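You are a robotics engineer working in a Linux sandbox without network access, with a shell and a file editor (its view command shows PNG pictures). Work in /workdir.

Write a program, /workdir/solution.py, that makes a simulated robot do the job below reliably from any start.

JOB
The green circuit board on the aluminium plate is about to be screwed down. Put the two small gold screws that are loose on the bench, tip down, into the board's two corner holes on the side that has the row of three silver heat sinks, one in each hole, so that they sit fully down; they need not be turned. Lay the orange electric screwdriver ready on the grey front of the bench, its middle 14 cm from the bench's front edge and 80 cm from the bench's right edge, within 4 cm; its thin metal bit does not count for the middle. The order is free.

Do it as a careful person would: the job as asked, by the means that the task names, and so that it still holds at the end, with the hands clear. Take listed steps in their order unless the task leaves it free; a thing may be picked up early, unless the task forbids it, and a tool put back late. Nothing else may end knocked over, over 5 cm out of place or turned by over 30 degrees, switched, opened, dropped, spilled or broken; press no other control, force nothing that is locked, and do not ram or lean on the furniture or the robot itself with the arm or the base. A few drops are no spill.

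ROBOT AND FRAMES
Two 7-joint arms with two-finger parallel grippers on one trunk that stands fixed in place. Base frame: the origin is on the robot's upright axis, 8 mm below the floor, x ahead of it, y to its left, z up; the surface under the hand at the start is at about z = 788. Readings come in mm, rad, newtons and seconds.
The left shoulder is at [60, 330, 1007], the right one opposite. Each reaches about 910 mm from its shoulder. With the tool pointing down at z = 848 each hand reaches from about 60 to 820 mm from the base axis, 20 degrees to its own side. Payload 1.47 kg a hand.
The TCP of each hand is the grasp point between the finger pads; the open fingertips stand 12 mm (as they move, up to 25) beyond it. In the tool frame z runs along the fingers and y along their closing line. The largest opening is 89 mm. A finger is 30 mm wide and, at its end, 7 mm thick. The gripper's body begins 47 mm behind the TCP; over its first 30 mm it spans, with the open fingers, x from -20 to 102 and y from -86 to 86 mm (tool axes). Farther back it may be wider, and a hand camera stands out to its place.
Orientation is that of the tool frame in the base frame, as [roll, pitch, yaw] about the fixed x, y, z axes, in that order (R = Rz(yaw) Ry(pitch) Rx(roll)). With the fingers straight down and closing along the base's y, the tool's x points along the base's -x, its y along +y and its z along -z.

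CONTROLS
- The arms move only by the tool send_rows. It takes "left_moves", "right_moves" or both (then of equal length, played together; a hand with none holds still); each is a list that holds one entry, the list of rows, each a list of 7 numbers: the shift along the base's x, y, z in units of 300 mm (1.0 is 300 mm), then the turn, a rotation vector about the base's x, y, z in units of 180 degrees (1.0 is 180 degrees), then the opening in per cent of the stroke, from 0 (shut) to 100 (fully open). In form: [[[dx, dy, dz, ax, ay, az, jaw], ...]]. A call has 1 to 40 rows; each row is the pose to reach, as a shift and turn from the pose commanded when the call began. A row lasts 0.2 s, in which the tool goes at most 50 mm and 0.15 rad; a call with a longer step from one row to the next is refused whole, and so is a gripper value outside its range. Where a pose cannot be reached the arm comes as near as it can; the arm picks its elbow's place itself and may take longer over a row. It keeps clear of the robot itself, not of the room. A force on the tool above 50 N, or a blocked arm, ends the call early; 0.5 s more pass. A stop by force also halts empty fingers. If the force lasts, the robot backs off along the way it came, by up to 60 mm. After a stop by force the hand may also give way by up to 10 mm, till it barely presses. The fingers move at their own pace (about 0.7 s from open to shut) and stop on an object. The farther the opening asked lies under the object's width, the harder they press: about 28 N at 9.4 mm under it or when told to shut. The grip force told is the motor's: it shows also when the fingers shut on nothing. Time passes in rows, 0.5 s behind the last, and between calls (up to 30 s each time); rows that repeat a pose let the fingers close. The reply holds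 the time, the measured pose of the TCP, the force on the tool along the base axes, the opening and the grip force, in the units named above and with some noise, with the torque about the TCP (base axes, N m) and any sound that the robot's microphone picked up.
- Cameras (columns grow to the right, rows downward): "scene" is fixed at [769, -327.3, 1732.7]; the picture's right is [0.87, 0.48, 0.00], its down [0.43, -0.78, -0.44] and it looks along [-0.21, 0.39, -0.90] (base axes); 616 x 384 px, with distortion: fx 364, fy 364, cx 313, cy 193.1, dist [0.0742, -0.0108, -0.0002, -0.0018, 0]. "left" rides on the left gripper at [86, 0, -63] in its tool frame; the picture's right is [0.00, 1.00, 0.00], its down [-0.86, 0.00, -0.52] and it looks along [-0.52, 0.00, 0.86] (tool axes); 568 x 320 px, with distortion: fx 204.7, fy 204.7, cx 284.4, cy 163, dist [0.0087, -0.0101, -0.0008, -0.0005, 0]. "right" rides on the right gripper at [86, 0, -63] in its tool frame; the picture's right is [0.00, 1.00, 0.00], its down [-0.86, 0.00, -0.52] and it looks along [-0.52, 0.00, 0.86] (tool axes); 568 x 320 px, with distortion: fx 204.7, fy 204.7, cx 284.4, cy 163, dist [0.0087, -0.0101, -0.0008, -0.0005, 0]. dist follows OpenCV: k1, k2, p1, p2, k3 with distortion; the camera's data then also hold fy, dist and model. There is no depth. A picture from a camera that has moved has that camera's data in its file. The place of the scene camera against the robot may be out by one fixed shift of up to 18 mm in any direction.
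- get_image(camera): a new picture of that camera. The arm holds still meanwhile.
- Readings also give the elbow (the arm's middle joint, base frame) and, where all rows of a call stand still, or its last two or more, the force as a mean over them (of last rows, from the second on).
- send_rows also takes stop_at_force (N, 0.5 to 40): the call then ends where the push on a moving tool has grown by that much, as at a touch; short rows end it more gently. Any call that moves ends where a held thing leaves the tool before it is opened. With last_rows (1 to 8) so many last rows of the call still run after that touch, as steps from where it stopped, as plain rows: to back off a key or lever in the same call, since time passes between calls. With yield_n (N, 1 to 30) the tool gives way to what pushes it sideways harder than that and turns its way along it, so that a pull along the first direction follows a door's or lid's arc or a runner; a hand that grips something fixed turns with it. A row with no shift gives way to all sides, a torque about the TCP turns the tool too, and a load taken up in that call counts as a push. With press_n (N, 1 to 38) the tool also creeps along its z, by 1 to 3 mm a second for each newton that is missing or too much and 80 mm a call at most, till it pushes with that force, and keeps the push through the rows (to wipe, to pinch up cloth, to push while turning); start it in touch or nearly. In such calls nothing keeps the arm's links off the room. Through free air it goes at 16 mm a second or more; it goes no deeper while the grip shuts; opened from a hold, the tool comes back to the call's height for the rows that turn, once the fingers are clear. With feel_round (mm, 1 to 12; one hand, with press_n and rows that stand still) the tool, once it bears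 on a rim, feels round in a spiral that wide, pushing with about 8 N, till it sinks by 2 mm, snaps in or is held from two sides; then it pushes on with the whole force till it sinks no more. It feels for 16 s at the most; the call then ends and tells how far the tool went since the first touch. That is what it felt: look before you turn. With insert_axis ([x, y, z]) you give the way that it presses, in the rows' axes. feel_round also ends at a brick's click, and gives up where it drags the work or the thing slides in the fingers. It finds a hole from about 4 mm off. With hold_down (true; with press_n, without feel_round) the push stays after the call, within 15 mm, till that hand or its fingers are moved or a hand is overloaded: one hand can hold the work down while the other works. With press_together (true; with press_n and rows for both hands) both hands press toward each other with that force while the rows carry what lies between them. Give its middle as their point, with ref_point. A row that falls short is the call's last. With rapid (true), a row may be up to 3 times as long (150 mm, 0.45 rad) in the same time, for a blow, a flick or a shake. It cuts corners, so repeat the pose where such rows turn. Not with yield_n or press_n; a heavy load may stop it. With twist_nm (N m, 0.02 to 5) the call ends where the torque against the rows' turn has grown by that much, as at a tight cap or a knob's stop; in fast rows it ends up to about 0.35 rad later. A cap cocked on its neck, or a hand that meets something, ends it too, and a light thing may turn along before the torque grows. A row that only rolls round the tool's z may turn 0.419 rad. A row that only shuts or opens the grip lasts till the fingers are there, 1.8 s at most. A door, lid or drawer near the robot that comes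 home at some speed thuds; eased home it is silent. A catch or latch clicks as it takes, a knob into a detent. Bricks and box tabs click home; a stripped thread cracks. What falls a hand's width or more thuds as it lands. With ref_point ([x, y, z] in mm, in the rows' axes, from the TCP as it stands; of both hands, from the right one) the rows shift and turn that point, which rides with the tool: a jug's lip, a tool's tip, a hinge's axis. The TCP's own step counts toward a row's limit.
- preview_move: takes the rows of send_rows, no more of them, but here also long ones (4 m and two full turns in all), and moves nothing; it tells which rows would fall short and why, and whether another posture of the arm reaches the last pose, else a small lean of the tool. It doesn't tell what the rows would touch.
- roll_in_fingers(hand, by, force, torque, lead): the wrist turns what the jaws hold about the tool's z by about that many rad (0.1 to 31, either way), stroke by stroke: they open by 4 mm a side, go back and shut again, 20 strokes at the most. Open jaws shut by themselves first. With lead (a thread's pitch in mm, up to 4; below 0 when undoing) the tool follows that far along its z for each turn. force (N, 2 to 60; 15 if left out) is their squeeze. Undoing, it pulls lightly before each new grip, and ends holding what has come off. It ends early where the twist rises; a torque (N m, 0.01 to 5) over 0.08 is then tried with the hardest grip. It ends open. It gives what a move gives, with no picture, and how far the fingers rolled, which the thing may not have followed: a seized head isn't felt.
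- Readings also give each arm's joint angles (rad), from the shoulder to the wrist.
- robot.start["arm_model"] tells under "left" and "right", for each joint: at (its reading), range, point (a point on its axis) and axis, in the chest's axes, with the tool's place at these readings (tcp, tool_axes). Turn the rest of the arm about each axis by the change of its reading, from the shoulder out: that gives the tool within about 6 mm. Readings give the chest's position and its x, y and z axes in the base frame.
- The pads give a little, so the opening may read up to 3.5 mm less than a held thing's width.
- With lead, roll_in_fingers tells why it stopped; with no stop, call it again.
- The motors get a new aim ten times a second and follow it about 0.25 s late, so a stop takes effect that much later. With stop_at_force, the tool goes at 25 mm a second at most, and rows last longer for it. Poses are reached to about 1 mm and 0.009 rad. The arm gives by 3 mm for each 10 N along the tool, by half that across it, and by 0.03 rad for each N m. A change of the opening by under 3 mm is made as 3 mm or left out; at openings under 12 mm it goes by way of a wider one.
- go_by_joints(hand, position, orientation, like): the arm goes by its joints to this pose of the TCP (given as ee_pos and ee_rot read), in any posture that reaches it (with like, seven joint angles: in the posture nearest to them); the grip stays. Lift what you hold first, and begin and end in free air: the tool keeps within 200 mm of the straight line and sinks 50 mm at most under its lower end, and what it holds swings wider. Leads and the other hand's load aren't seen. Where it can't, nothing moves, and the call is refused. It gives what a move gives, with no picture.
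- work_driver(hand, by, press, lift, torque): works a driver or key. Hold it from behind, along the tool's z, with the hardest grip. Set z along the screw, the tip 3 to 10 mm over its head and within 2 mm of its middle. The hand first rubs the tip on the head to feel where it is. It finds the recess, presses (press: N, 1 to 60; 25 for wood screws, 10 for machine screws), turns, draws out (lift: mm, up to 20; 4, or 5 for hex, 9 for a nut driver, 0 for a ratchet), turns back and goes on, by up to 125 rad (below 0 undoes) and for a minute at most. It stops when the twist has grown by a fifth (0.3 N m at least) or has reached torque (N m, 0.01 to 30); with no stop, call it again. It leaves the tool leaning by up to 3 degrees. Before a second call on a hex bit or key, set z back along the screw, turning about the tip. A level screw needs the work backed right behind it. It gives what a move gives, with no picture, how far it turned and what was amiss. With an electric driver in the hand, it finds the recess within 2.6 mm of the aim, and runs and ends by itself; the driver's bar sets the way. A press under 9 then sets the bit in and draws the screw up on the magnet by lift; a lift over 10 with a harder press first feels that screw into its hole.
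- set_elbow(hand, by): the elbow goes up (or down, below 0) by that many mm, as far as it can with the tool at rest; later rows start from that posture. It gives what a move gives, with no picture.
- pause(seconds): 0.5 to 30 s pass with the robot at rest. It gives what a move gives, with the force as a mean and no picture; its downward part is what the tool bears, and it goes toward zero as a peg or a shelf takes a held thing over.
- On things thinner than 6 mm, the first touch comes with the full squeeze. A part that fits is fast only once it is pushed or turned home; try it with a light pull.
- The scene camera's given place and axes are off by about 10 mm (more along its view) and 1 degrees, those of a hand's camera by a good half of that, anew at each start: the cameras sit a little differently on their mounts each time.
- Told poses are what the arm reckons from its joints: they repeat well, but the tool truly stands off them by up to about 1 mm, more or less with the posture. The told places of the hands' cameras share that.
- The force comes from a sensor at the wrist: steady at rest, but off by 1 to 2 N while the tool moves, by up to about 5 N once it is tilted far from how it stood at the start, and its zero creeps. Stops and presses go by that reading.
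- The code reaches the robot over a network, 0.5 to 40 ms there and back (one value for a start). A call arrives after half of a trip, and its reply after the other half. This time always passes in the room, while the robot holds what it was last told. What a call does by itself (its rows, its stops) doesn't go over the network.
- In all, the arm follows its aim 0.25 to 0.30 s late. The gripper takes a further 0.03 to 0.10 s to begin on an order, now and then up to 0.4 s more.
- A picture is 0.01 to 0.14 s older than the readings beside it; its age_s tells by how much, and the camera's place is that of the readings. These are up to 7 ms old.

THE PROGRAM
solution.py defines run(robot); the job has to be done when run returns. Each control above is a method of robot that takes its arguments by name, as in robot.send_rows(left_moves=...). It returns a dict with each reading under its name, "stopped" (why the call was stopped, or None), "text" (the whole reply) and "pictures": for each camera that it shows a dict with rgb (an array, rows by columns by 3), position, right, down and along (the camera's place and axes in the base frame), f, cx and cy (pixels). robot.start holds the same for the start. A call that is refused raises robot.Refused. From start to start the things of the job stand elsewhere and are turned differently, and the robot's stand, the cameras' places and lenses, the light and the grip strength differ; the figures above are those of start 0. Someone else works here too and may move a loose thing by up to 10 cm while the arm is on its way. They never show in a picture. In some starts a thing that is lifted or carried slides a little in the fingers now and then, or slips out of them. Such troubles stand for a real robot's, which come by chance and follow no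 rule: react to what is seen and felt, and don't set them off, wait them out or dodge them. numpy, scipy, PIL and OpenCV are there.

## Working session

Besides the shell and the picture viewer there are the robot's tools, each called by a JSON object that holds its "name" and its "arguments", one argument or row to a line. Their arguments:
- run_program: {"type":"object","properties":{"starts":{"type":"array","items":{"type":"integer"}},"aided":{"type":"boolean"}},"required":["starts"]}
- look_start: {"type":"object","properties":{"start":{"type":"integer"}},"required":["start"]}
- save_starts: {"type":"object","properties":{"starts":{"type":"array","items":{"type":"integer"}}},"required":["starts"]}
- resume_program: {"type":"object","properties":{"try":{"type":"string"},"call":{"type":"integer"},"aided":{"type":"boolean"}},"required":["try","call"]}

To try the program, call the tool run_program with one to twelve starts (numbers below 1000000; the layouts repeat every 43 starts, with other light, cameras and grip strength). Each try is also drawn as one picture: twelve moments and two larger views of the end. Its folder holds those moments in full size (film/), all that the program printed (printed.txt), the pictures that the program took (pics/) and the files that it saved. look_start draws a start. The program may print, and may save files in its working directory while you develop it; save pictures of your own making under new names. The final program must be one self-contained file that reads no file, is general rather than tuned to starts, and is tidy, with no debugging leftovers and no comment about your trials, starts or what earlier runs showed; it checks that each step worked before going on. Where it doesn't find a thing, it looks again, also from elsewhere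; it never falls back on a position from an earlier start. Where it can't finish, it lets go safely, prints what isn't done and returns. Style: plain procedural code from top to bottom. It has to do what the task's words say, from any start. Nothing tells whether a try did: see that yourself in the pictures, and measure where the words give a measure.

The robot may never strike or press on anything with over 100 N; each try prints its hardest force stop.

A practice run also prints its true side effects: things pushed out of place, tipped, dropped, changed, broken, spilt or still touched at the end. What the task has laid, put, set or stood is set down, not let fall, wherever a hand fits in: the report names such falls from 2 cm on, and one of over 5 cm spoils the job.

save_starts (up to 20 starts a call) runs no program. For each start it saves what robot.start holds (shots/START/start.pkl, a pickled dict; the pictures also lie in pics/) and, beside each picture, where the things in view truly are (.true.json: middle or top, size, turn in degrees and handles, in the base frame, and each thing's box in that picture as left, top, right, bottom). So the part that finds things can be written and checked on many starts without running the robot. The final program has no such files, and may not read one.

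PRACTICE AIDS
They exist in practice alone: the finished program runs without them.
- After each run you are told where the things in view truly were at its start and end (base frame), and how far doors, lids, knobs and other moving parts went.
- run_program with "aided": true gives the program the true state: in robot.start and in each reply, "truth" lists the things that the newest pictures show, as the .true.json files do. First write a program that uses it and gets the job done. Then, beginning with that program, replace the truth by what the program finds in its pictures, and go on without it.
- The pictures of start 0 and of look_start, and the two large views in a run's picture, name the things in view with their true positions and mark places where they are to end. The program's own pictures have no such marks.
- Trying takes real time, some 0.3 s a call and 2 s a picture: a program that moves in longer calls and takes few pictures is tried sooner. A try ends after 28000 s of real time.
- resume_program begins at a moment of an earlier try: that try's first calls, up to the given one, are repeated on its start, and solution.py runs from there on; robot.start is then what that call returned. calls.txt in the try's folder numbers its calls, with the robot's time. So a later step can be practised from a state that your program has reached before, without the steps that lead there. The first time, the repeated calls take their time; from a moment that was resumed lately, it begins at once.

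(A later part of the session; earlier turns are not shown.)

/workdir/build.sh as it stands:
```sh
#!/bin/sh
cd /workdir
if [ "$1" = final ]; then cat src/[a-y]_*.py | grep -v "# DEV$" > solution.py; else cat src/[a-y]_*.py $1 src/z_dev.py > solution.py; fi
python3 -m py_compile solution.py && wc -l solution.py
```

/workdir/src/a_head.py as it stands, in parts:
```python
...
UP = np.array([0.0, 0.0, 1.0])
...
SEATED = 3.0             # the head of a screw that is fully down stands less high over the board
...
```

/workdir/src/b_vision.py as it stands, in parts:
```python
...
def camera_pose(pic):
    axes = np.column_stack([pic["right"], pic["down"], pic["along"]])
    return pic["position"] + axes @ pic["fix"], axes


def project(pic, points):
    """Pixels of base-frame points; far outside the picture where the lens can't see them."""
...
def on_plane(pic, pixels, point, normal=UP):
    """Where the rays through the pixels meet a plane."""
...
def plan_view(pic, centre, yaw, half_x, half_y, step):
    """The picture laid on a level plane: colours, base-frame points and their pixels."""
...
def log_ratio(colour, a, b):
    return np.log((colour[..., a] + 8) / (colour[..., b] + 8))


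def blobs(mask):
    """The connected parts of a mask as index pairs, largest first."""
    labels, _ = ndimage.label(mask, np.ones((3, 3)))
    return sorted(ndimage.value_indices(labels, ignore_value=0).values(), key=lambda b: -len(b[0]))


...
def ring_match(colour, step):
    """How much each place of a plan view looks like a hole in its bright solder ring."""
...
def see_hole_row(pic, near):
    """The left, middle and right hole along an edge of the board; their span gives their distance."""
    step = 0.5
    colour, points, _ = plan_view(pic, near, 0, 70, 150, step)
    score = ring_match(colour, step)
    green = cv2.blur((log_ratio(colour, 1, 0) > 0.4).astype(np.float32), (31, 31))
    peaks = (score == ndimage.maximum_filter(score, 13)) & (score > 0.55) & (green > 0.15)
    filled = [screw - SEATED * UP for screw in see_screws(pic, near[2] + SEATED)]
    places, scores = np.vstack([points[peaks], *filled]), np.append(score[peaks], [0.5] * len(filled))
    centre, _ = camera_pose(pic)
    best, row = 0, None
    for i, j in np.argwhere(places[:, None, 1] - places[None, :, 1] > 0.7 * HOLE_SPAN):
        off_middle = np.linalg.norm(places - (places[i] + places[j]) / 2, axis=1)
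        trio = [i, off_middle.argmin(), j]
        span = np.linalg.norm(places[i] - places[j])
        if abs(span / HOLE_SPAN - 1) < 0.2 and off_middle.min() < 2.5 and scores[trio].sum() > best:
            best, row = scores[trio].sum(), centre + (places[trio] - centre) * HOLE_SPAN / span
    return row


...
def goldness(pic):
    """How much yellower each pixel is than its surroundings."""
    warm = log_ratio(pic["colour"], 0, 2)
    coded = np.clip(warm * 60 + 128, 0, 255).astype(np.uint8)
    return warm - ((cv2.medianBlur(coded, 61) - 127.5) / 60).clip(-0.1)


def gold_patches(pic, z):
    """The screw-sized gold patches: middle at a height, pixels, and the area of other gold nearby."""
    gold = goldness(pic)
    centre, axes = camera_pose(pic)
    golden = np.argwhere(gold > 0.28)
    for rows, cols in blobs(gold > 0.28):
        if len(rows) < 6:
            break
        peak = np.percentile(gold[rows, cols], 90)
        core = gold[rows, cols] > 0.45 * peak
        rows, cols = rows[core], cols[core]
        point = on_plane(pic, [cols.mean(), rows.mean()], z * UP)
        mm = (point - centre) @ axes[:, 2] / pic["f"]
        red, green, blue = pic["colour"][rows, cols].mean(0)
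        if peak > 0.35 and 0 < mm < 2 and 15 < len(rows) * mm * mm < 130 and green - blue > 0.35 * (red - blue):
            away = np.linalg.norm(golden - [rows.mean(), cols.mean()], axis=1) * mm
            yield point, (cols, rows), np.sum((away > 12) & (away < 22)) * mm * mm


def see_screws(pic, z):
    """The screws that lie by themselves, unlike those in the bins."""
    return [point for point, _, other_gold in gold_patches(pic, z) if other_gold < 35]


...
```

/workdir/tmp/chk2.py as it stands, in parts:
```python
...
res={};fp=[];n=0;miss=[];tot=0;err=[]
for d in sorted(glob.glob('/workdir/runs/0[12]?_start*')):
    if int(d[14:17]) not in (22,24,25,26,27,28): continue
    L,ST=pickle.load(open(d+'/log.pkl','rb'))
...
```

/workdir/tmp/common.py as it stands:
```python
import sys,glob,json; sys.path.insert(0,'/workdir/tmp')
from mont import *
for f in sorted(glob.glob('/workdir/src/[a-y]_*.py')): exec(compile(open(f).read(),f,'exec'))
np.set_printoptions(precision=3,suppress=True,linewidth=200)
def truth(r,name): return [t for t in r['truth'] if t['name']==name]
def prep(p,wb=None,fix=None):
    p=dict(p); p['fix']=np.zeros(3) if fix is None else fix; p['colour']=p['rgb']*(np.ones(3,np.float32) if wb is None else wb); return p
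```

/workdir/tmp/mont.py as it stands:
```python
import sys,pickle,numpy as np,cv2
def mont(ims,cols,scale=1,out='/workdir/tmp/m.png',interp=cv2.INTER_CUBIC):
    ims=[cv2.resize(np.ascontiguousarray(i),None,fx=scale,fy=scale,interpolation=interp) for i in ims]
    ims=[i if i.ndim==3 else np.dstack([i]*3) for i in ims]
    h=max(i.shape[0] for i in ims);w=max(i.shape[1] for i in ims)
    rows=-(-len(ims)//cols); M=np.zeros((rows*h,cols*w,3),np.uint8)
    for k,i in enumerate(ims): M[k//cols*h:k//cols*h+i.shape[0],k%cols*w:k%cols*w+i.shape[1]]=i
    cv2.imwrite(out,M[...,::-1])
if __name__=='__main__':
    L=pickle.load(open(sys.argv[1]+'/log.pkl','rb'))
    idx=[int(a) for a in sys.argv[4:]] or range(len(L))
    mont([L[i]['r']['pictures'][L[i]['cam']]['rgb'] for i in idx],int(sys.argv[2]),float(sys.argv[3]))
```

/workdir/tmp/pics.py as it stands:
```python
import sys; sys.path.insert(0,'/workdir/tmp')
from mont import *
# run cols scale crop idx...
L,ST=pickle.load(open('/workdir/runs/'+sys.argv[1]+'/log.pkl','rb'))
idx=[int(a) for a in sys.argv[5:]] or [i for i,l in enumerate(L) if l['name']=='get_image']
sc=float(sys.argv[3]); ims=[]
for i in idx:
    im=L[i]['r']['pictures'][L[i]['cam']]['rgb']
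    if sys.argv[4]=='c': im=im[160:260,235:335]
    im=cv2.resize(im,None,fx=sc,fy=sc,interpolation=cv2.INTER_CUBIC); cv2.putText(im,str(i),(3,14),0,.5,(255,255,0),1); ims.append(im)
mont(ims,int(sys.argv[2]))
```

```bash
cd /workdir && cat runs/036_start173/notes.txt | cut -c1-200 | sed -n 1,80p; cat > tmp/chk5.py <<'EOF'
exec(open('/workdir/tmp/common.py').read())
def note(*a): pass
L,ST=pickle.load(open('/workdir/runs/036_start173/log.pkl','rb'))
for i in (301,308,312,321):
    l=L[i]; h=l['cam']; pic=prep(l['r']['pictures'][h],ST['gain'][h],ST['fix'][h])
    gold=goldness(pic); centre,axes=camera_pose(pic)
    print(i,l['st'],ST['gain'][h])
    for t in truth(l['r'],'board screw'):
        uv=project(pic,np.array(t['centre'])+[0,0,3]); u,v=uv.round().astype(int)
        if not(5<u<560 and 5<v<315): continue
        print(' ',t['centre'],uv)
        if i in (301,312):
            print((gold[v-9:v+10,u-9:u+10]*100).astype(int))
    for rows,cols in blobs(gold>0.28)[:8]:
        peak=np.percentile(gold[rows,cols],90); core=gold[rows,cols]>0.45*peak; rows,cols=rows[core],cols[core]
        point=on_plane(pic,[cols.mean(),rows.mean()],798*UP); mm=(point-centre)@axes[:,2]/pic['f']
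        r,g,b=pic['colour'][rows,cols].mean(0)
        print('   blob',cols.mean().round(),rows.mean().round(),len(rows),round(peak,2),round(mm,2),round(len(rows)*mm*mm),r,g,b,(g-b)/(r-b))
EOF
python3 tmp/chk5.py
```

```text
[27] count_heat_sinks [] -> 3
[30] find_holes ['left'] -> ([[ 642.55, -3.83,785.67], [ 637.08,-87.4 ,785.67], [ 631.61, -170.47,785.67]])
[42] measure_hole ['left'] -> namespace(hand='left', place=([641.75,-4.03, 786.4 ]), axes=([[-1.,0.07,0.], [ 0.07,1., -0.], [-0.,0., -1.]]), seated=None, side=1, inward=([-0.07, -1., -0.]))
[45] choose_screw [] -> None
[50] choose_screw [] -> ([460.69, 109.81, 776.7 ])
[50] find_screw [] -> ([460.69, 109.81, 776.7 ])
[56] shank 1.11
[63] pinch_screw ['left'] -> ([-10.09, 0.,24.7 ])
[67] see_slide [] -> np.float64(0.04657256685734579)
[94] seat_screw [] -> None
[102] feel_head [] -> np.float64(1.6801774899205384)
[131] measure_hole ['right'] -> namespace(hand='right', place=([ 632.11, -169.97,786.1 ]), axes=([[-1.,0.07,0.], [ 0.07,1., -0.], [-0.,0., -1.]]), seated=None, side=-1, inward=([0.07, 1., 0.]))
[134] choose_screw [] -> None
[139] choose_screw [] -> ([442.52, -56.67, 776.4 ])
[139] find_screw [] -> ([442.52, -56.67, 776.4 ])
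[145] shank 1.11
[159] pinch_screw ['right'] -> ([-9.06,0., 24.7 ])
[163] see_slide [] -> np.float64(0.6019400288432233)
[196] seat_screw [] -> None
[199] choose_screw [] -> ([ 638.15, -169.15,788.4 ])
[205] shank 1.02
[229] pinch_screw ['right'] -> ([-13.04, 0.,24.7 ])
[233] see_slide [] -> np.float64(0.8375781174422818)
[249] seat_screw [] -> None
[257] feel_head [] -> np.float64(1.7999730114629529)
[271] find_driver_place [] -> (([ 400.32, -182.17,797.6 ]), np.float64(-0.11575921772081071))
[274] see_driver [] -> (([ 501.97, -324.38,797.6 ]), np.float64(1.6196707994450326))
[278] see_driver [] -> (([ 502.09, -322.96,797.6 ]), np.float64(1.6178960254105013))
[281] see_driver [] -> (([ 501.51, -328.96,797.6 ]), np.float64(1.6195435787666272))
[293] see_driver [] -> (([ 401.59, -182.61,797.6 ]), np.float64(1.4623761778752664))
[302] choose_screw [] -> None
[302] TROUBLE neither the hole nor a screw is where the hole was
[314] TROUBLE the hole isn't where it was seen
[322] count_heat_sinks [] -> 3
[331] TROUBLE no row of holes is to be seen before three heat sinks
[339] count_heat_sinks [] -> 3
[348] TROUBLE no row of holes is to be seen before three heat sinks
[356] count_heat_sinks [] -> 3
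[365] TROUBLE no row of holes is to be seen before three heat sinks
[373] count_heat_sinks [] -> 3
[382] TROUBLE no row of holes is to be seen before three heat sinks
[390] count_heat_sinks [] -> 3
[399] TROUBLE no row of holes is to be seen before three heat sinks
[407] count_heat_sinks [] -> 3
[416] TROUBLE no row of holes is to be seen before three heat sinks
[424] count_heat_sinks [] -> 3
[430] find_holes ['left'] -> ([[ 642.37, -4.04,784.12], [ 639.27,-87.82,784.12], [ 631.33, -170.67,784.12]])
[443] measure_hole ['right'] -> namespace(hand='right', place=([ 631.71, -170.42,785.92]), axes=([[-1.,0.07,0.], [ 0.07,1., -0.], [-0.,0., -1.]]), seated=None, side=-1, inward=([0.07, 1., 0.]))
[451] feel_head [] -> np.float64(2.3554934452589578)
[467] measure_hole ['left'] -> namespace(hand='left', place=([641.18,-3.71, 785.91]), axes=([[-1.,0.07,0.], [ 0.07,1., -0.], [-0.,0., -1.]]), seated=None, side=1, inward=([-0.07, -1., -0.]))
[475] feel_head [] -> np.float64(2.109999993333304)
301 see_through>tend_hole>look [1.02  1.011 0.97 ]
  [643.0, -4.0, 783.0] [282.25  201.821]
[[  -6   -6   -4   -6   -8   -8   -8   -3   -2   -4   -3   -5   -1    0    0    1    0    0    1]
 [ -11  -19  -22  -26  -28  -23  -19  -16  -11  -15  -10  -16  -19  -10   -4    0   -1    0    1]
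 [ -17  -33  -38  -41  -48  -39  -31  -31  -31  -26  -21  -28  -35  -31  -25  -11   -5    0   -1]
 [ -25  -41  -53  -52  -61  -49  -32  -15   -5    7    1    2  -16  -26  -29  -28  -13   -1    0]
 [ -28  -52  -64  -59  -56  -26    8    8   11   15   16   15   11    6  -19  -29  -24   -8   -1]
 [ -33  -63  -57  -49  -27    4   14   30   37   41   42   38   38   25   19  -11  -24   -9   -2]
 [ -28  -58  -54  -35   -6   12   29   49   84  198  207  129   71   43   31   18  -11   -8   -3]
 [ -34  -63  -66  -34    1   22   61  132  143  115  110  122  147   82   39   19    4   -9   -1]
 [ -25  -56  -73  -31    5   24  172  161   79   64   57   65  104  201   51   20   16   -4   -2]
 [ -25  -54  -56  -20    4   25  180   54   51   48   54   61   60  109   58   21   11   -3   -4]
 [ -30  -46  -53  -37   -1   15   50   43   43   70  177   80   52   57   41   24   -5   -9   -5]
 [ -24  -45  -54  -42  -26   10   22   87  126  195  159  210   72   39   38    2  -20  -13   -6]
 [ -20  -46  -59  -52  -49  -18    8   34   50   75   72   47   38   30   22  -17  -28  -15   -5]
 [ -21  -50  -70  -67  -54  -44   -7   34   31   40   36   40   40   34  -13  -30  -29  -12    0]
 [ -24  -53  -73  -64  -65  -63  -52  -15   12   34   43   34    4  -18  -32  -33  -29  -12    0]
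 [ -22  -63  -63  -60  -55  -77  -57  -39  -42  -32  -25  -33  -49  -42  -55  -54  -32  -10    0]
 [ -18  -51  -58  -60  -64  -70  -73  -58  -51  -63  -49  -56  -47  -43  -50  -49  -26   -8   -3]
 [ -25  -66  -66  -71  -49  -58  -94  -71  -52  -70  -50  -53  -36  -36  -41  -36  -25   -4    0]
 [ -30 -121 -147 -141 -120 -134 -144 -126 -117  -79  -62  -46  -32  -38  -39  -36  -29   -2    3]]
  [632.0, -171.0, 783.0] [ 53.119 201.762]
[[  1   1   1   0  -3  -3  -3  -4  -5  -4  -6  -4  -4  -4  -8  -8  -5  -4  -4]
 [  2   1   0  -4 -11 -11 -11 -17 -15 -17 -16 -19 -17 -13 -17 -19 -17 -13 -13]
 [  0  -5 -10 -24 -36 -34 -30 -31 -30 -33 -33 -39 -42 -36 -43 -38 -39 -40 -36]
 [ -4 -15 -31 -44 -46 -28 -17 -14 -13 -19 -33 -41 -46 -41 -45 -44 -44 -42 -42]
 [ -8 -30 -48 -46 -22  -5   3   6   4   2  -6 -18 -33 -48 -54 -56 -61 -58 -56]
 [ -7 -26 -43 -23   3  18  34  49  33  28  13   5  -6 -17 -39 -49 -56 -57 -57]
 [ -5 -16 -21   4  26  64  86  88  84  80  64  37  20   1 -10 -33 -50 -55 -61]
 [  0  -5  -2  22  50  85  92  88  92  94  92  70  57  32   2  -9 -32 -50 -55]
 [  2   2   9  30  58  73  72  75  79  82  87  93  78  45  55   0 -12 -45 -65]
 [  2   5  13  33  54  74  54  60  72  87  95  89  99  82  41  42  -5 -25 -61]
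 [  2   5  14  32  55 111  83  63  57  59  67  81  96 104  47  34  -3 -20 -50]
 [  1   3  10  21  42  82 121  88  64  58  59  81  84  70  40  16  -5 -23 -56]
 [  1   2   6  10  15  26  45  82  86  81  62  74  52  29  13   1 -10 -38 -60]
 [  1   2   3   5   6  11  18  37  43  45  35  28  12   3  -5 -20 -33 -45 -54]
 [  1   3   3   3   3   6   6  10  18  16   4 -12 -22 -29 -31 -38 -43 -46 -51]
 [  3   2   3   3   2   2   1   0  -2  -9 -22 -34 -38 -39 -39 -41 -40 -45 -50]
 [  2   1   2   1   1   2   1   0  -1 -11 -26 -34 -40 -39 -42 -43 -41 -43 -44]
 [  2   2   1   3   2   2   1   1   1  -3 -11 -27 -36 -42 -43 -41 -41 -41 -39]
 [  2   2   2   3   2   3   1   1   1   0  -3 -14 -35 -44 -46 -48 -42 -35 -37]]
   blob 190.0 272.0 379 0.68 0.85 274 58.455376 32.43592 29.353588 0.105915576
   blob 555.0 312.0 60 1.4 1.08 70 67.407074 40.111107 7.132662 0.5471384
   blob 532.0 314.0 49 1.77 1.08 57 68.720276 40.07671 5.367073 0.547875
   blob 6.0 317.0 64 2.07 1.11 79 98.80654 47.47921 9.537509 0.42502645
   blob 53.0 202.0 69 0.92 0.65 29 121.02797 94.83338 47.227592 0.6450616
   blob 283.0 201.0 26 1.67 0.65 11 76.600716 53.516056 14.145887 0.63037837
   blob 272.0 280.0 57 0.51 0.88 44 102.17418 63.084965 56.9319 0.13600254
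   blob 75.0 317.0 33 1.71 1.07 38 79.789566 41.919018 13.233138 0.4310009
308 see_through>tend_hole>measure_hole>look [1.02  1.011 0.97 ]
  [643.0, -4.0, 783.0] [283.029 210.964]
  [632.0, -171.0, 783.0] [ 93.664 211.002]
   blob 35.0 288.0 727 1.57 1.11 892 106.7369 53.04581 15.521546 0.411381
   blob 89.0 313.0 275 2.01 1.25 428 85.1122 35.895912 6.9906297 0.37000388
   blob 501.0 307.0 175 1.28 1.22 260 73.913216 46.15715 12.432598 0.5485396
   blob 25.0 315.0 184 1.26 1.29 305 113.43878 55.165607 11.518582 0.42824706
   blob 209.0 264.0 196 0.65 0.98 190 51.082325 28.7729 25.805515 0.11739553
   blob 555.0 308.0 49 1.27 1.25 76 68.90759 42.078487 7.6050034 0.56234956
   blob 533.0 312.0 38 1.37 1.26 61 71.73304 43.002796 6.6397853 0.55862945
   blob 283.0 210.0 31 1.12 0.8 20 114.806816 88.3336 41.509365 0.6388249
312 see_through>tend_hole>measure_hole>look [1.02  1.011 0.97 ]
  [643.0, -4.0, 783.0] [282.655 217.013]
[[ -5  -2  -2  -4  -9 -12 -14 -10 -10  -6  -3  -2  -1   0  -2   0   1   0   0]
 [-16 -20 -24 -13 -20 -19 -25 -21 -18 -19 -18 -16 -12  -2  -4  -4   0   3   1]
 [-19 -23 -28 -28 -31 -30 -27 -22 -22 -27 -26 -26 -25 -17  -9 -12  -4   0   1]
 [-16 -21 -20 -21 -16 -16 -16  -3   5  -3 -10 -14 -18 -17 -21 -16 -11  -1   1]
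 [-11 -20 -31 -20   1  11  17  15  15  12  13  16  18  -3 -22 -22  -3   3   2]
 [-11 -16 -30 -12  17  19  27  39  43  46  45  44  28  21  -7 -19  -3   2   2]
 [-11 -12 -13  16  25  39  45  49  61  62  55  55  39  34  25   0  -7   0   1]
 [-12 -17   0  22  26  46  93 163 159 120 111 172  82  36  31  22   6   0   2]
 [-12 -13   6  26  32 124 154 173 138 105  99 149 174  68  29  33  14   0   3]
 [-13 -13   6  19  37 138 117  68  56  50  51  70 167 145  30  44  10  -1   3]
 [ -8 -12   6  18  39  73  38  55  59  76  72  58  63 156  30  41   6  -1   2]
 [-14 -17 -13   8  47  49  46  59  75 203  90  60  48  52  52  16  -3  -1   4]
 [-13 -26 -30 -21  22  43  76  98 181 143 143  75  44  47  32   2 -10   2   4]
 [-26 -23 -27 -29  -8  26  34  41  51  62  42  40  42  45  -3 -13  -7   2   3]
 [-19 -30 -33 -37 -31 -13  22  35  37  39  37  46  52  22 -10 -17  -4   0   2]
 [ -8 -29 -46 -46 -38 -31 -14  12  16  17  14  28   8  -7 -14 -17  -7   2   1]
 [-29 -31 -33 -43 -33 -43 -46 -30 -19 -19 -13  -3 -25 -32 -22 -15 -13  -3  -1]
 [-72 -52 -43 -49 -33 -25 -39 -46 -29 -32 -32 -17 -24 -28 -23 -15 -14   0   2]
 [-56 -61 -65 -44 -46 -49 -59 -52 -44 -32 -36 -23 -26 -32 -25 -11  -7   0   0]]
  [632.0, -171.0, 783.0] [ 37.625 216.246]
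[[  0   0   0  -2  -3  -3  -3  -4  -4  -4  -4  -2  -1  -5  -6  -4  -4  -4  -3]
 [ -2  -3  -4  -6 -11 -10  -8 -12 -11 -10  -9  -8  -9 -14 -13 -13 -18 -15 -13]
 [ -5  -9 -17 -24 -26 -25 -23 -25 -28 -26 -29 -30 -28 -37 -30 -28 -30 -31 -35]
 [-12 -21 -35 -36 -33 -27 -21 -26 -34 -38 -43 -43 -45 -47 -46 -41 -41 -41 -42]
 [-30 -40 -39 -31 -16  -9  -6  -8 -12 -20 -32 -41 -47 -51 -48 -44 -42 -40 -43]
 [-32 -39 -28  -8   1   8  30  15   8  -2  -8 -18 -39 -57 -50 -48 -48 -44 -43]
 [-22 -24  -4  13  36  48  51  47  51  61  18  -1  -7 -25 -38 -49 -49 -43 -43]
 [-10  -4  15  40  71 101 105 108  85  66  54  46   8  -2 -12 -38 -47 -41 -44]
 [  0  10  41  73  81  85  85  89  94  96  87  60  57  23   0  -9 -32 -41 -41]
 [  4  16  42  61  71  65  65  78  89  90  95 100  73  53  21  -2 -15 -40 -46]
 [  8  22  43  57  77  57  68  74  93  89  91 100 109  64  50   8  -7 -34 -48]
 [  6  17  34  50 130  71  65  66  63  52  69  94 114  78  50  15  -6 -26 -45]
 [  3   9  22  46  85 129 114  74  65  70 114 111 141  75  32   3  -9 -33 -47]
 [  1   2  10  17  31  63  97  74  74  67  90 106  37  17   6  -5 -22 -45 -46]
 [  0   0   5   8  12  20  39  53  52  43  30   8  -1   0 -10 -22 -30 -36 -40]
 [  0   2   3   3   6   6  12  24  29  15  -6 -20 -26 -25 -27 -33 -32 -38 -40]
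 [  0   1   2   2   2   1   2   2   1  -7 -20 -31 -33 -33 -33 -32 -35 -38 -38]
 [  0   0   1   2   3   2   1  -1  -3  -7 -18 -29 -35 -31 -32 -30 -34 -36 -36]
 [  1   0   0   2   2   4   3   1   1  -3 -12 -26 -33 -32 -31 -35 -36 -39 -35]]
   blob 191.0 278.0 122 0.54 0.76 70 41.18383 26.075813 22.367617 0.19707453
   blob 283.0 217.0 34 1.52 0.6 12 63.106007 44.641693 13.871442 0.6249726
   blob 37.0 217.0 75 1.07 0.6 27 102.521286 80.77502 37.3939 0.66609645
   blob 180.0 288.0 69 0.46 0.79 44 53.649002 35.2163 30.406813 0.20692922
   blob 10.0 293.0 59 0.51 0.83 41 53.32209 35.61497 26.727959 0.33417195
   blob 271.0 298.0 47 0.47 0.84 33 96.98699 64.11467 58.01934 0.15642023
   blob 7.0 300.0 40 0.42 0.87 30 66.616745 46.742928 37.628433 0.31441963
   blob 19.0 255.0 27 0.93 0.69 13 123.35487 94.22928 51.72033 0.5934141
321 see_through>tend_hole>measure_hole>find_holes>look [1.02  1.011 0.97 ]
  [643.0, -4.0, 783.0] [367.733 108.733]
  [632.0, -171.0, 783.0] [198.254 100.238]
   blob 120.0 212.0 3839 1.51 2.31 20434 114.45487 42.897045 25.105299 0.19912514
   blob 537.0 194.0 737 1.29 1.84 2508 114.60077 83.96293 24.817734 0.6587569
   blob 467.0 238.0 623 0.61 3.63 8209 91.9958 68.18735 40.717564 0.5357007
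   blob 311.0 159.0 101 1.07 1.31 172 58.016056 21.725883 19.658413 0.053899832
   blob 199.0 101.0 18 1.4 0.89 14 81.63857 64.9418 19.732079 0.7302905
   blob 154.0 180.0 26 1.11 1.59 65 89.89702 43.442898 7.8380895 0.43389317
   blob 368.0 109.0 18 1.26 0.93 16 90.816536 69.60458 27.818998 0.6632892
   blob 162.0 312.0 23 0.58 -5.45 684 16.405058 8.485324 5.991351 0.23948944
```

```bash
cd /workdir && cat > tmp/chk6.py <<'EOF'
exec(open('/workdir/tmp/common.py').read())
def note(*a): pass
L,ST=pickle.load(open('/workdir/runs/036_start173/log.pkl','rb'))
near=np.array([637.08,-87.4,785.67])
for i,l in enumerate(L):
    if l['name']!='get_image' or not l['st'].endswith('find_holes>look'): continue
    if not (i<335 or i>420): continue
    h=l['cam']; pic=prep(l['r']['pictures'][h],ST['gain'][h],ST['fix'][h])
    step=.5
    colour, points, _ = plan_view(pic, near, 0, 70, 150, step)
    score = ring_match(colour, step)
    green = cv2.blur((log_ratio(colour, 1, 0) > 0.4).astype(np.float32), (31, 31))
    peaks = (score == ndimage.maximum_filter(score, 13)) & (score > 0.45) & (green > 0.15)
    print(i, see_hole_row(pic,near))
    print([ (p[:2].round(1).tolist(),round(float(s),2)) for p,s in zip(points[peaks],score[peaks]) if abs(p[0]-637)<15])
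    print([s.round(1).tolist() for s in see_screws(pic,near[2]+SEATED)])
EOF
python3 tmp/chk6.py; python3 tmp/pics.py 036_start173 2 1.5 f 321 324 327 330
```

```text
26 [[ 642.242   -3.823  785.507]
 [ 636.736  -87.408  785.507]
 [ 631.731 -170.492  785.507]]
[([631.6, -170.4], 0.91), ([636.6, -87.4], 0.84), ([642.1, -23.4], 0.5), ([642.1, -3.9], 0.88)]
[[783.7, 157.2, 788.7]]
29 [[ 642.699   -3.832  785.59 ]
 [ 637.194  -87.401  785.59 ]
 [ 631.69  -170.469  785.59 ]]
[([631.6, -170.4], 0.91), ([637.1, -87.4], 0.83), ([642.6, -3.9], 0.88), ([643.1, -22.4], 0.56)]
[]
321 [[ 642.192   -3.74   783.678]
 [ 638.982  -87.392  783.678]
 [ 631.735 -170.412  783.678]]
[([637.1, -87.4], 0.88), ([642.1, -4.4], 0.45), ([642.6, -22.9], 0.51), ([647.6, -117.9], 0.46)]
[[629.9, -169.3, 788.7], [640.2, -4.8, 788.7]]
324 None
[([637.6, -87.4], 0.85), ([642.6, -22.9], 0.52), ([643.6, -18.9], 0.5)]
[[628.8, -168.8, 788.7], [639.3, -5.9, 788.7]]
327 [[ 641.778   -3.897  784.094]
 [ 639.062  -87.824  784.094]
 [ 631.479 -170.579  784.094]]
[([636.6, -87.4], 0.8), ([637.1, -48.9], 0.56), ([642.1, -22.9], 0.49)]
[[629.1, -168.8, 788.7], [639.3, -4.8, 788.7]]
330 None
[([637.6, -87.4], 0.85), ([642.6, -22.9], 0.48), ([646.6, -128.4], 0.53)]
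[[629.6, -170.0, 788.7], [639.8, -5.9, 788.7]]
423 [[ 642.72    -3.778  784.506]
 [ 637.682  -87.917  784.506]
 [ 630.134 -170.303  784.506]]
[([631.1, -169.9], 0.48), ([636.6, -87.9], 0.84), ([641.6, -4.4], 0.58)]
[[629.1, -169.7, 788.7], [639.9, -5.1, 788.7], [789.5, 156.9, 788.7]]
426 None
[([637.6, -87.4], 0.85), ([643.1, -22.9], 0.49)]
[[629.4, -169.0, 788.7], [639.4, -5.7, 788.7], [765.7, 142.9, 788.7]]
429 None
[([637.1, -87.9], 0.79), ([642.6, -22.9], 0.57)]
[[628.9, -168.9, 788.7], [639.8, -5.0, 788.7]]
```

View /workdir/tmp/m.png

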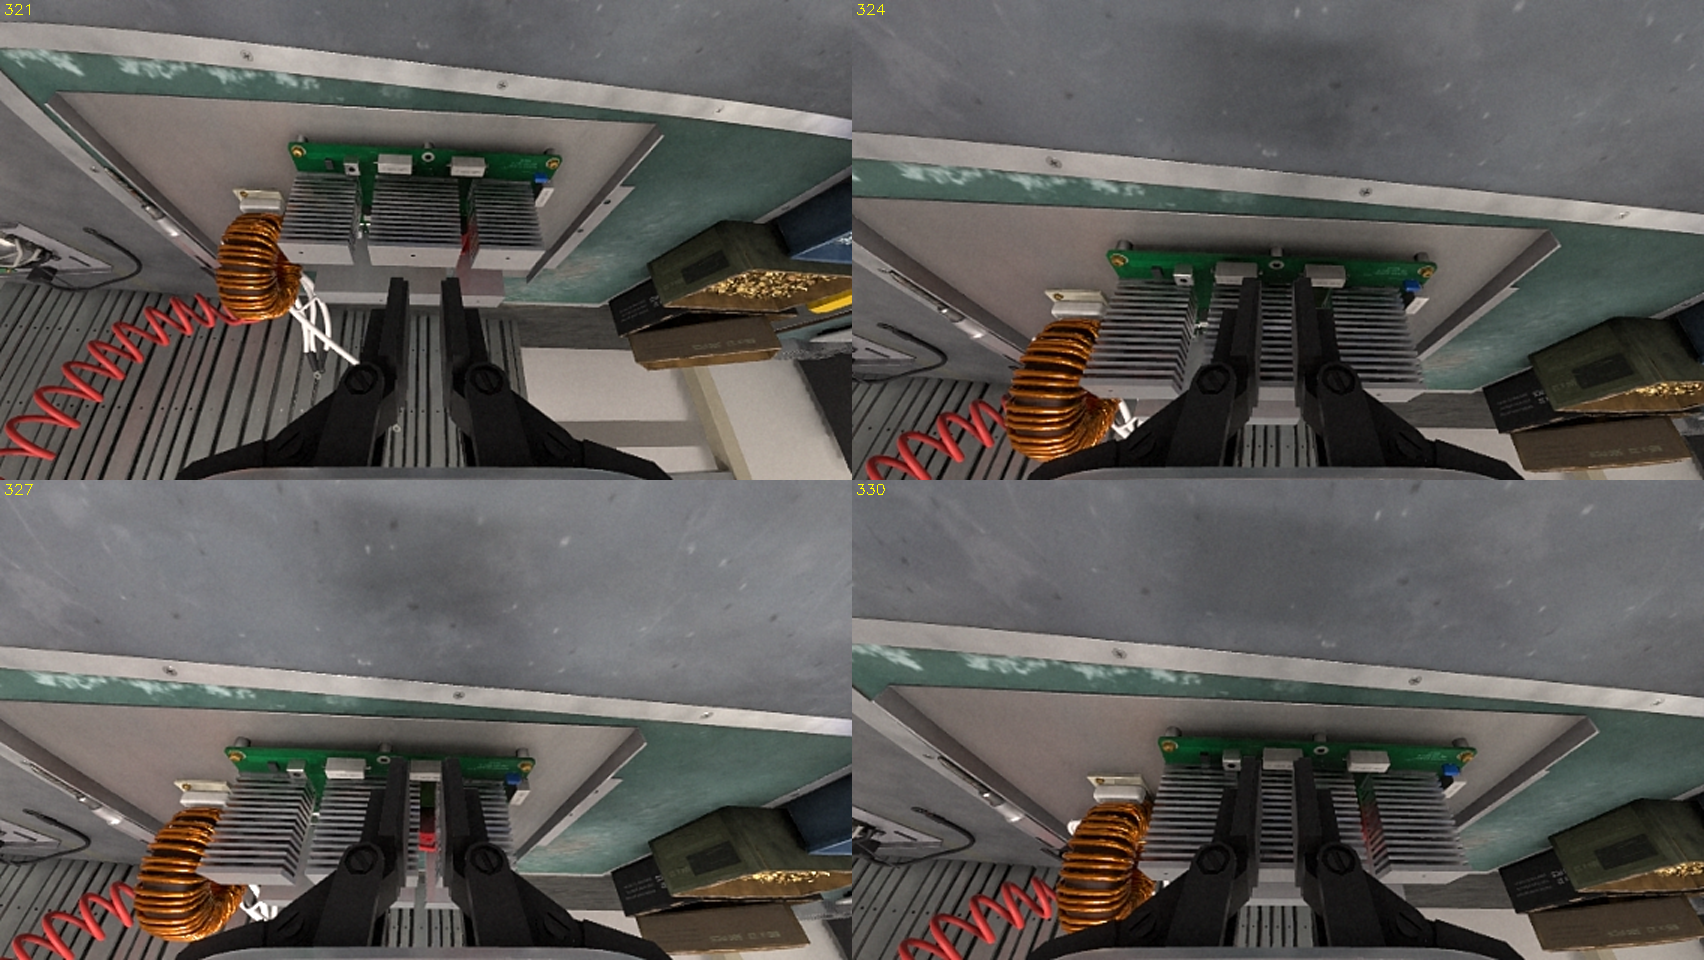

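```bash
cd /workdir && sed -i 's/runs\/0\[12\]?_start/runs\/0[123]?_start/; s/(22,24,25,26,27,28)/(22,24,25,26,27,28,36)/' tmp/chk2.py && python3 tmp/chk2.py A && python3 - <<'EOF'
import re
p='/workdir/src/b_vision.py'; s=open(p).read()
s=s.replace("core = gold[rows, cols] > 0.45 * peak","core = gold[rows, cols] > 0.45 * min(peak, 1.0)")
s=s.replace("filled = [screw - SEATED * UP for screw in see_screws(pic, near[2] + SEATED)]","filled = see_screws(pic, near[2])")
open(p,'w').write(s)
EOF
python3 tmp/chk2.py B; python3 tmp/chk6.py | grep -A2 '^[0-9]' | grep -v '^\[(' | head -40; python3 - <<'EOF'
import pickle,numpy as np
a=np.array(pickle.load(open('/workdir/tmp/errA.pkl','rb'))); b=np.array(pickle.load(open('/workdir/tmp/errB.pkl','rb')))
print(a.shape,b.shape)
n=min(len(a),len(b)); d=np.linalg.norm(a[:n]-b[:n],axis=1); d=d[d<3]; print(len(d),np.percentile(d,[50,90,99,100]))
EOF
```

```text
out 028_start143 320 1.3
out 028_start88 86 1.35
out 028_start96 99 1.26
out 036_start172 51 1.27
out 036_start172 273 1.32
out 036_start173 96 1.29
unseen 036_start173 301 0
out 036_start173 469 1.36
0 350 [1.   1.05 1.11 1.18 1.36]
20 2 [1.09  1.093 1.105 1.117 1.12 ]
80 2 [2.61  2.655 2.835 3.015 3.06 ]
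180 19 [1.72  1.736 1.82  1.888 1.94 ]
444 0 []
183 0 []
out 028_start143 320 1.3
0 351 [1.   1.04 1.1  1.17 1.3 ]
20 2 [1.09  1.093 1.105 1.117 1.12 ]
80 2 [2.61  2.655 2.835 3.015 3.06 ]
180 19 [1.72  1.736 1.82  1.888 1.94 ]
445 0 []
183 0 []
26 [[ 642.242   -3.823  785.507]
 [ 636.736  -87.408  785.507]
 [ 631.731 -170.492  785.507]]
--
29 [[ 642.699   -3.832  785.59 ]
 [ 637.194  -87.401  785.59 ]
 [ 631.69  -170.469  785.59 ]]
--
321 [[ 641.469   -3.959  787.851]
 [ 634.997  -87.408  787.851]
 [ 630.758 -170.616  787.851]]
--
324 [[ 642.462   -3.974  786.612]
 [ 636.242  -87.396  786.612]
 [ 631.732 -170.629  786.612]]
--
327 [[ 641.778   -3.897  787.143]
 [ 634.259  -87.004  787.143]
 [ 631.479 -170.579  787.143]]
--
330 [[ 642.121   -4.192  787.2  ]
 [ 635.33   -87.785  787.2  ]
 [ 631.676 -170.865  787.2  ]]
--
423 [[ 641.191   -4.612  786.067]
 [ 636.204  -87.894  786.067]
 [ 632.026 -171.36   786.067]]
--
426 [[ 642.558   -4.01   786.719]
 [ 636.068  -87.388  786.719]
 [ 632.162 -170.686  786.719]]
--
429 [[ 642.371   -4.04   787.129]
 [ 634.771  -87.51   787.129]
 [ 631.328 -170.675  787.129]]
(767, 3) (768, 3)
716 [0.02423505 0.27444289 0.82673755 1.17356844]
```

```bash
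cd /workdir && ./build.sh
```

```text
869 solution.py
```

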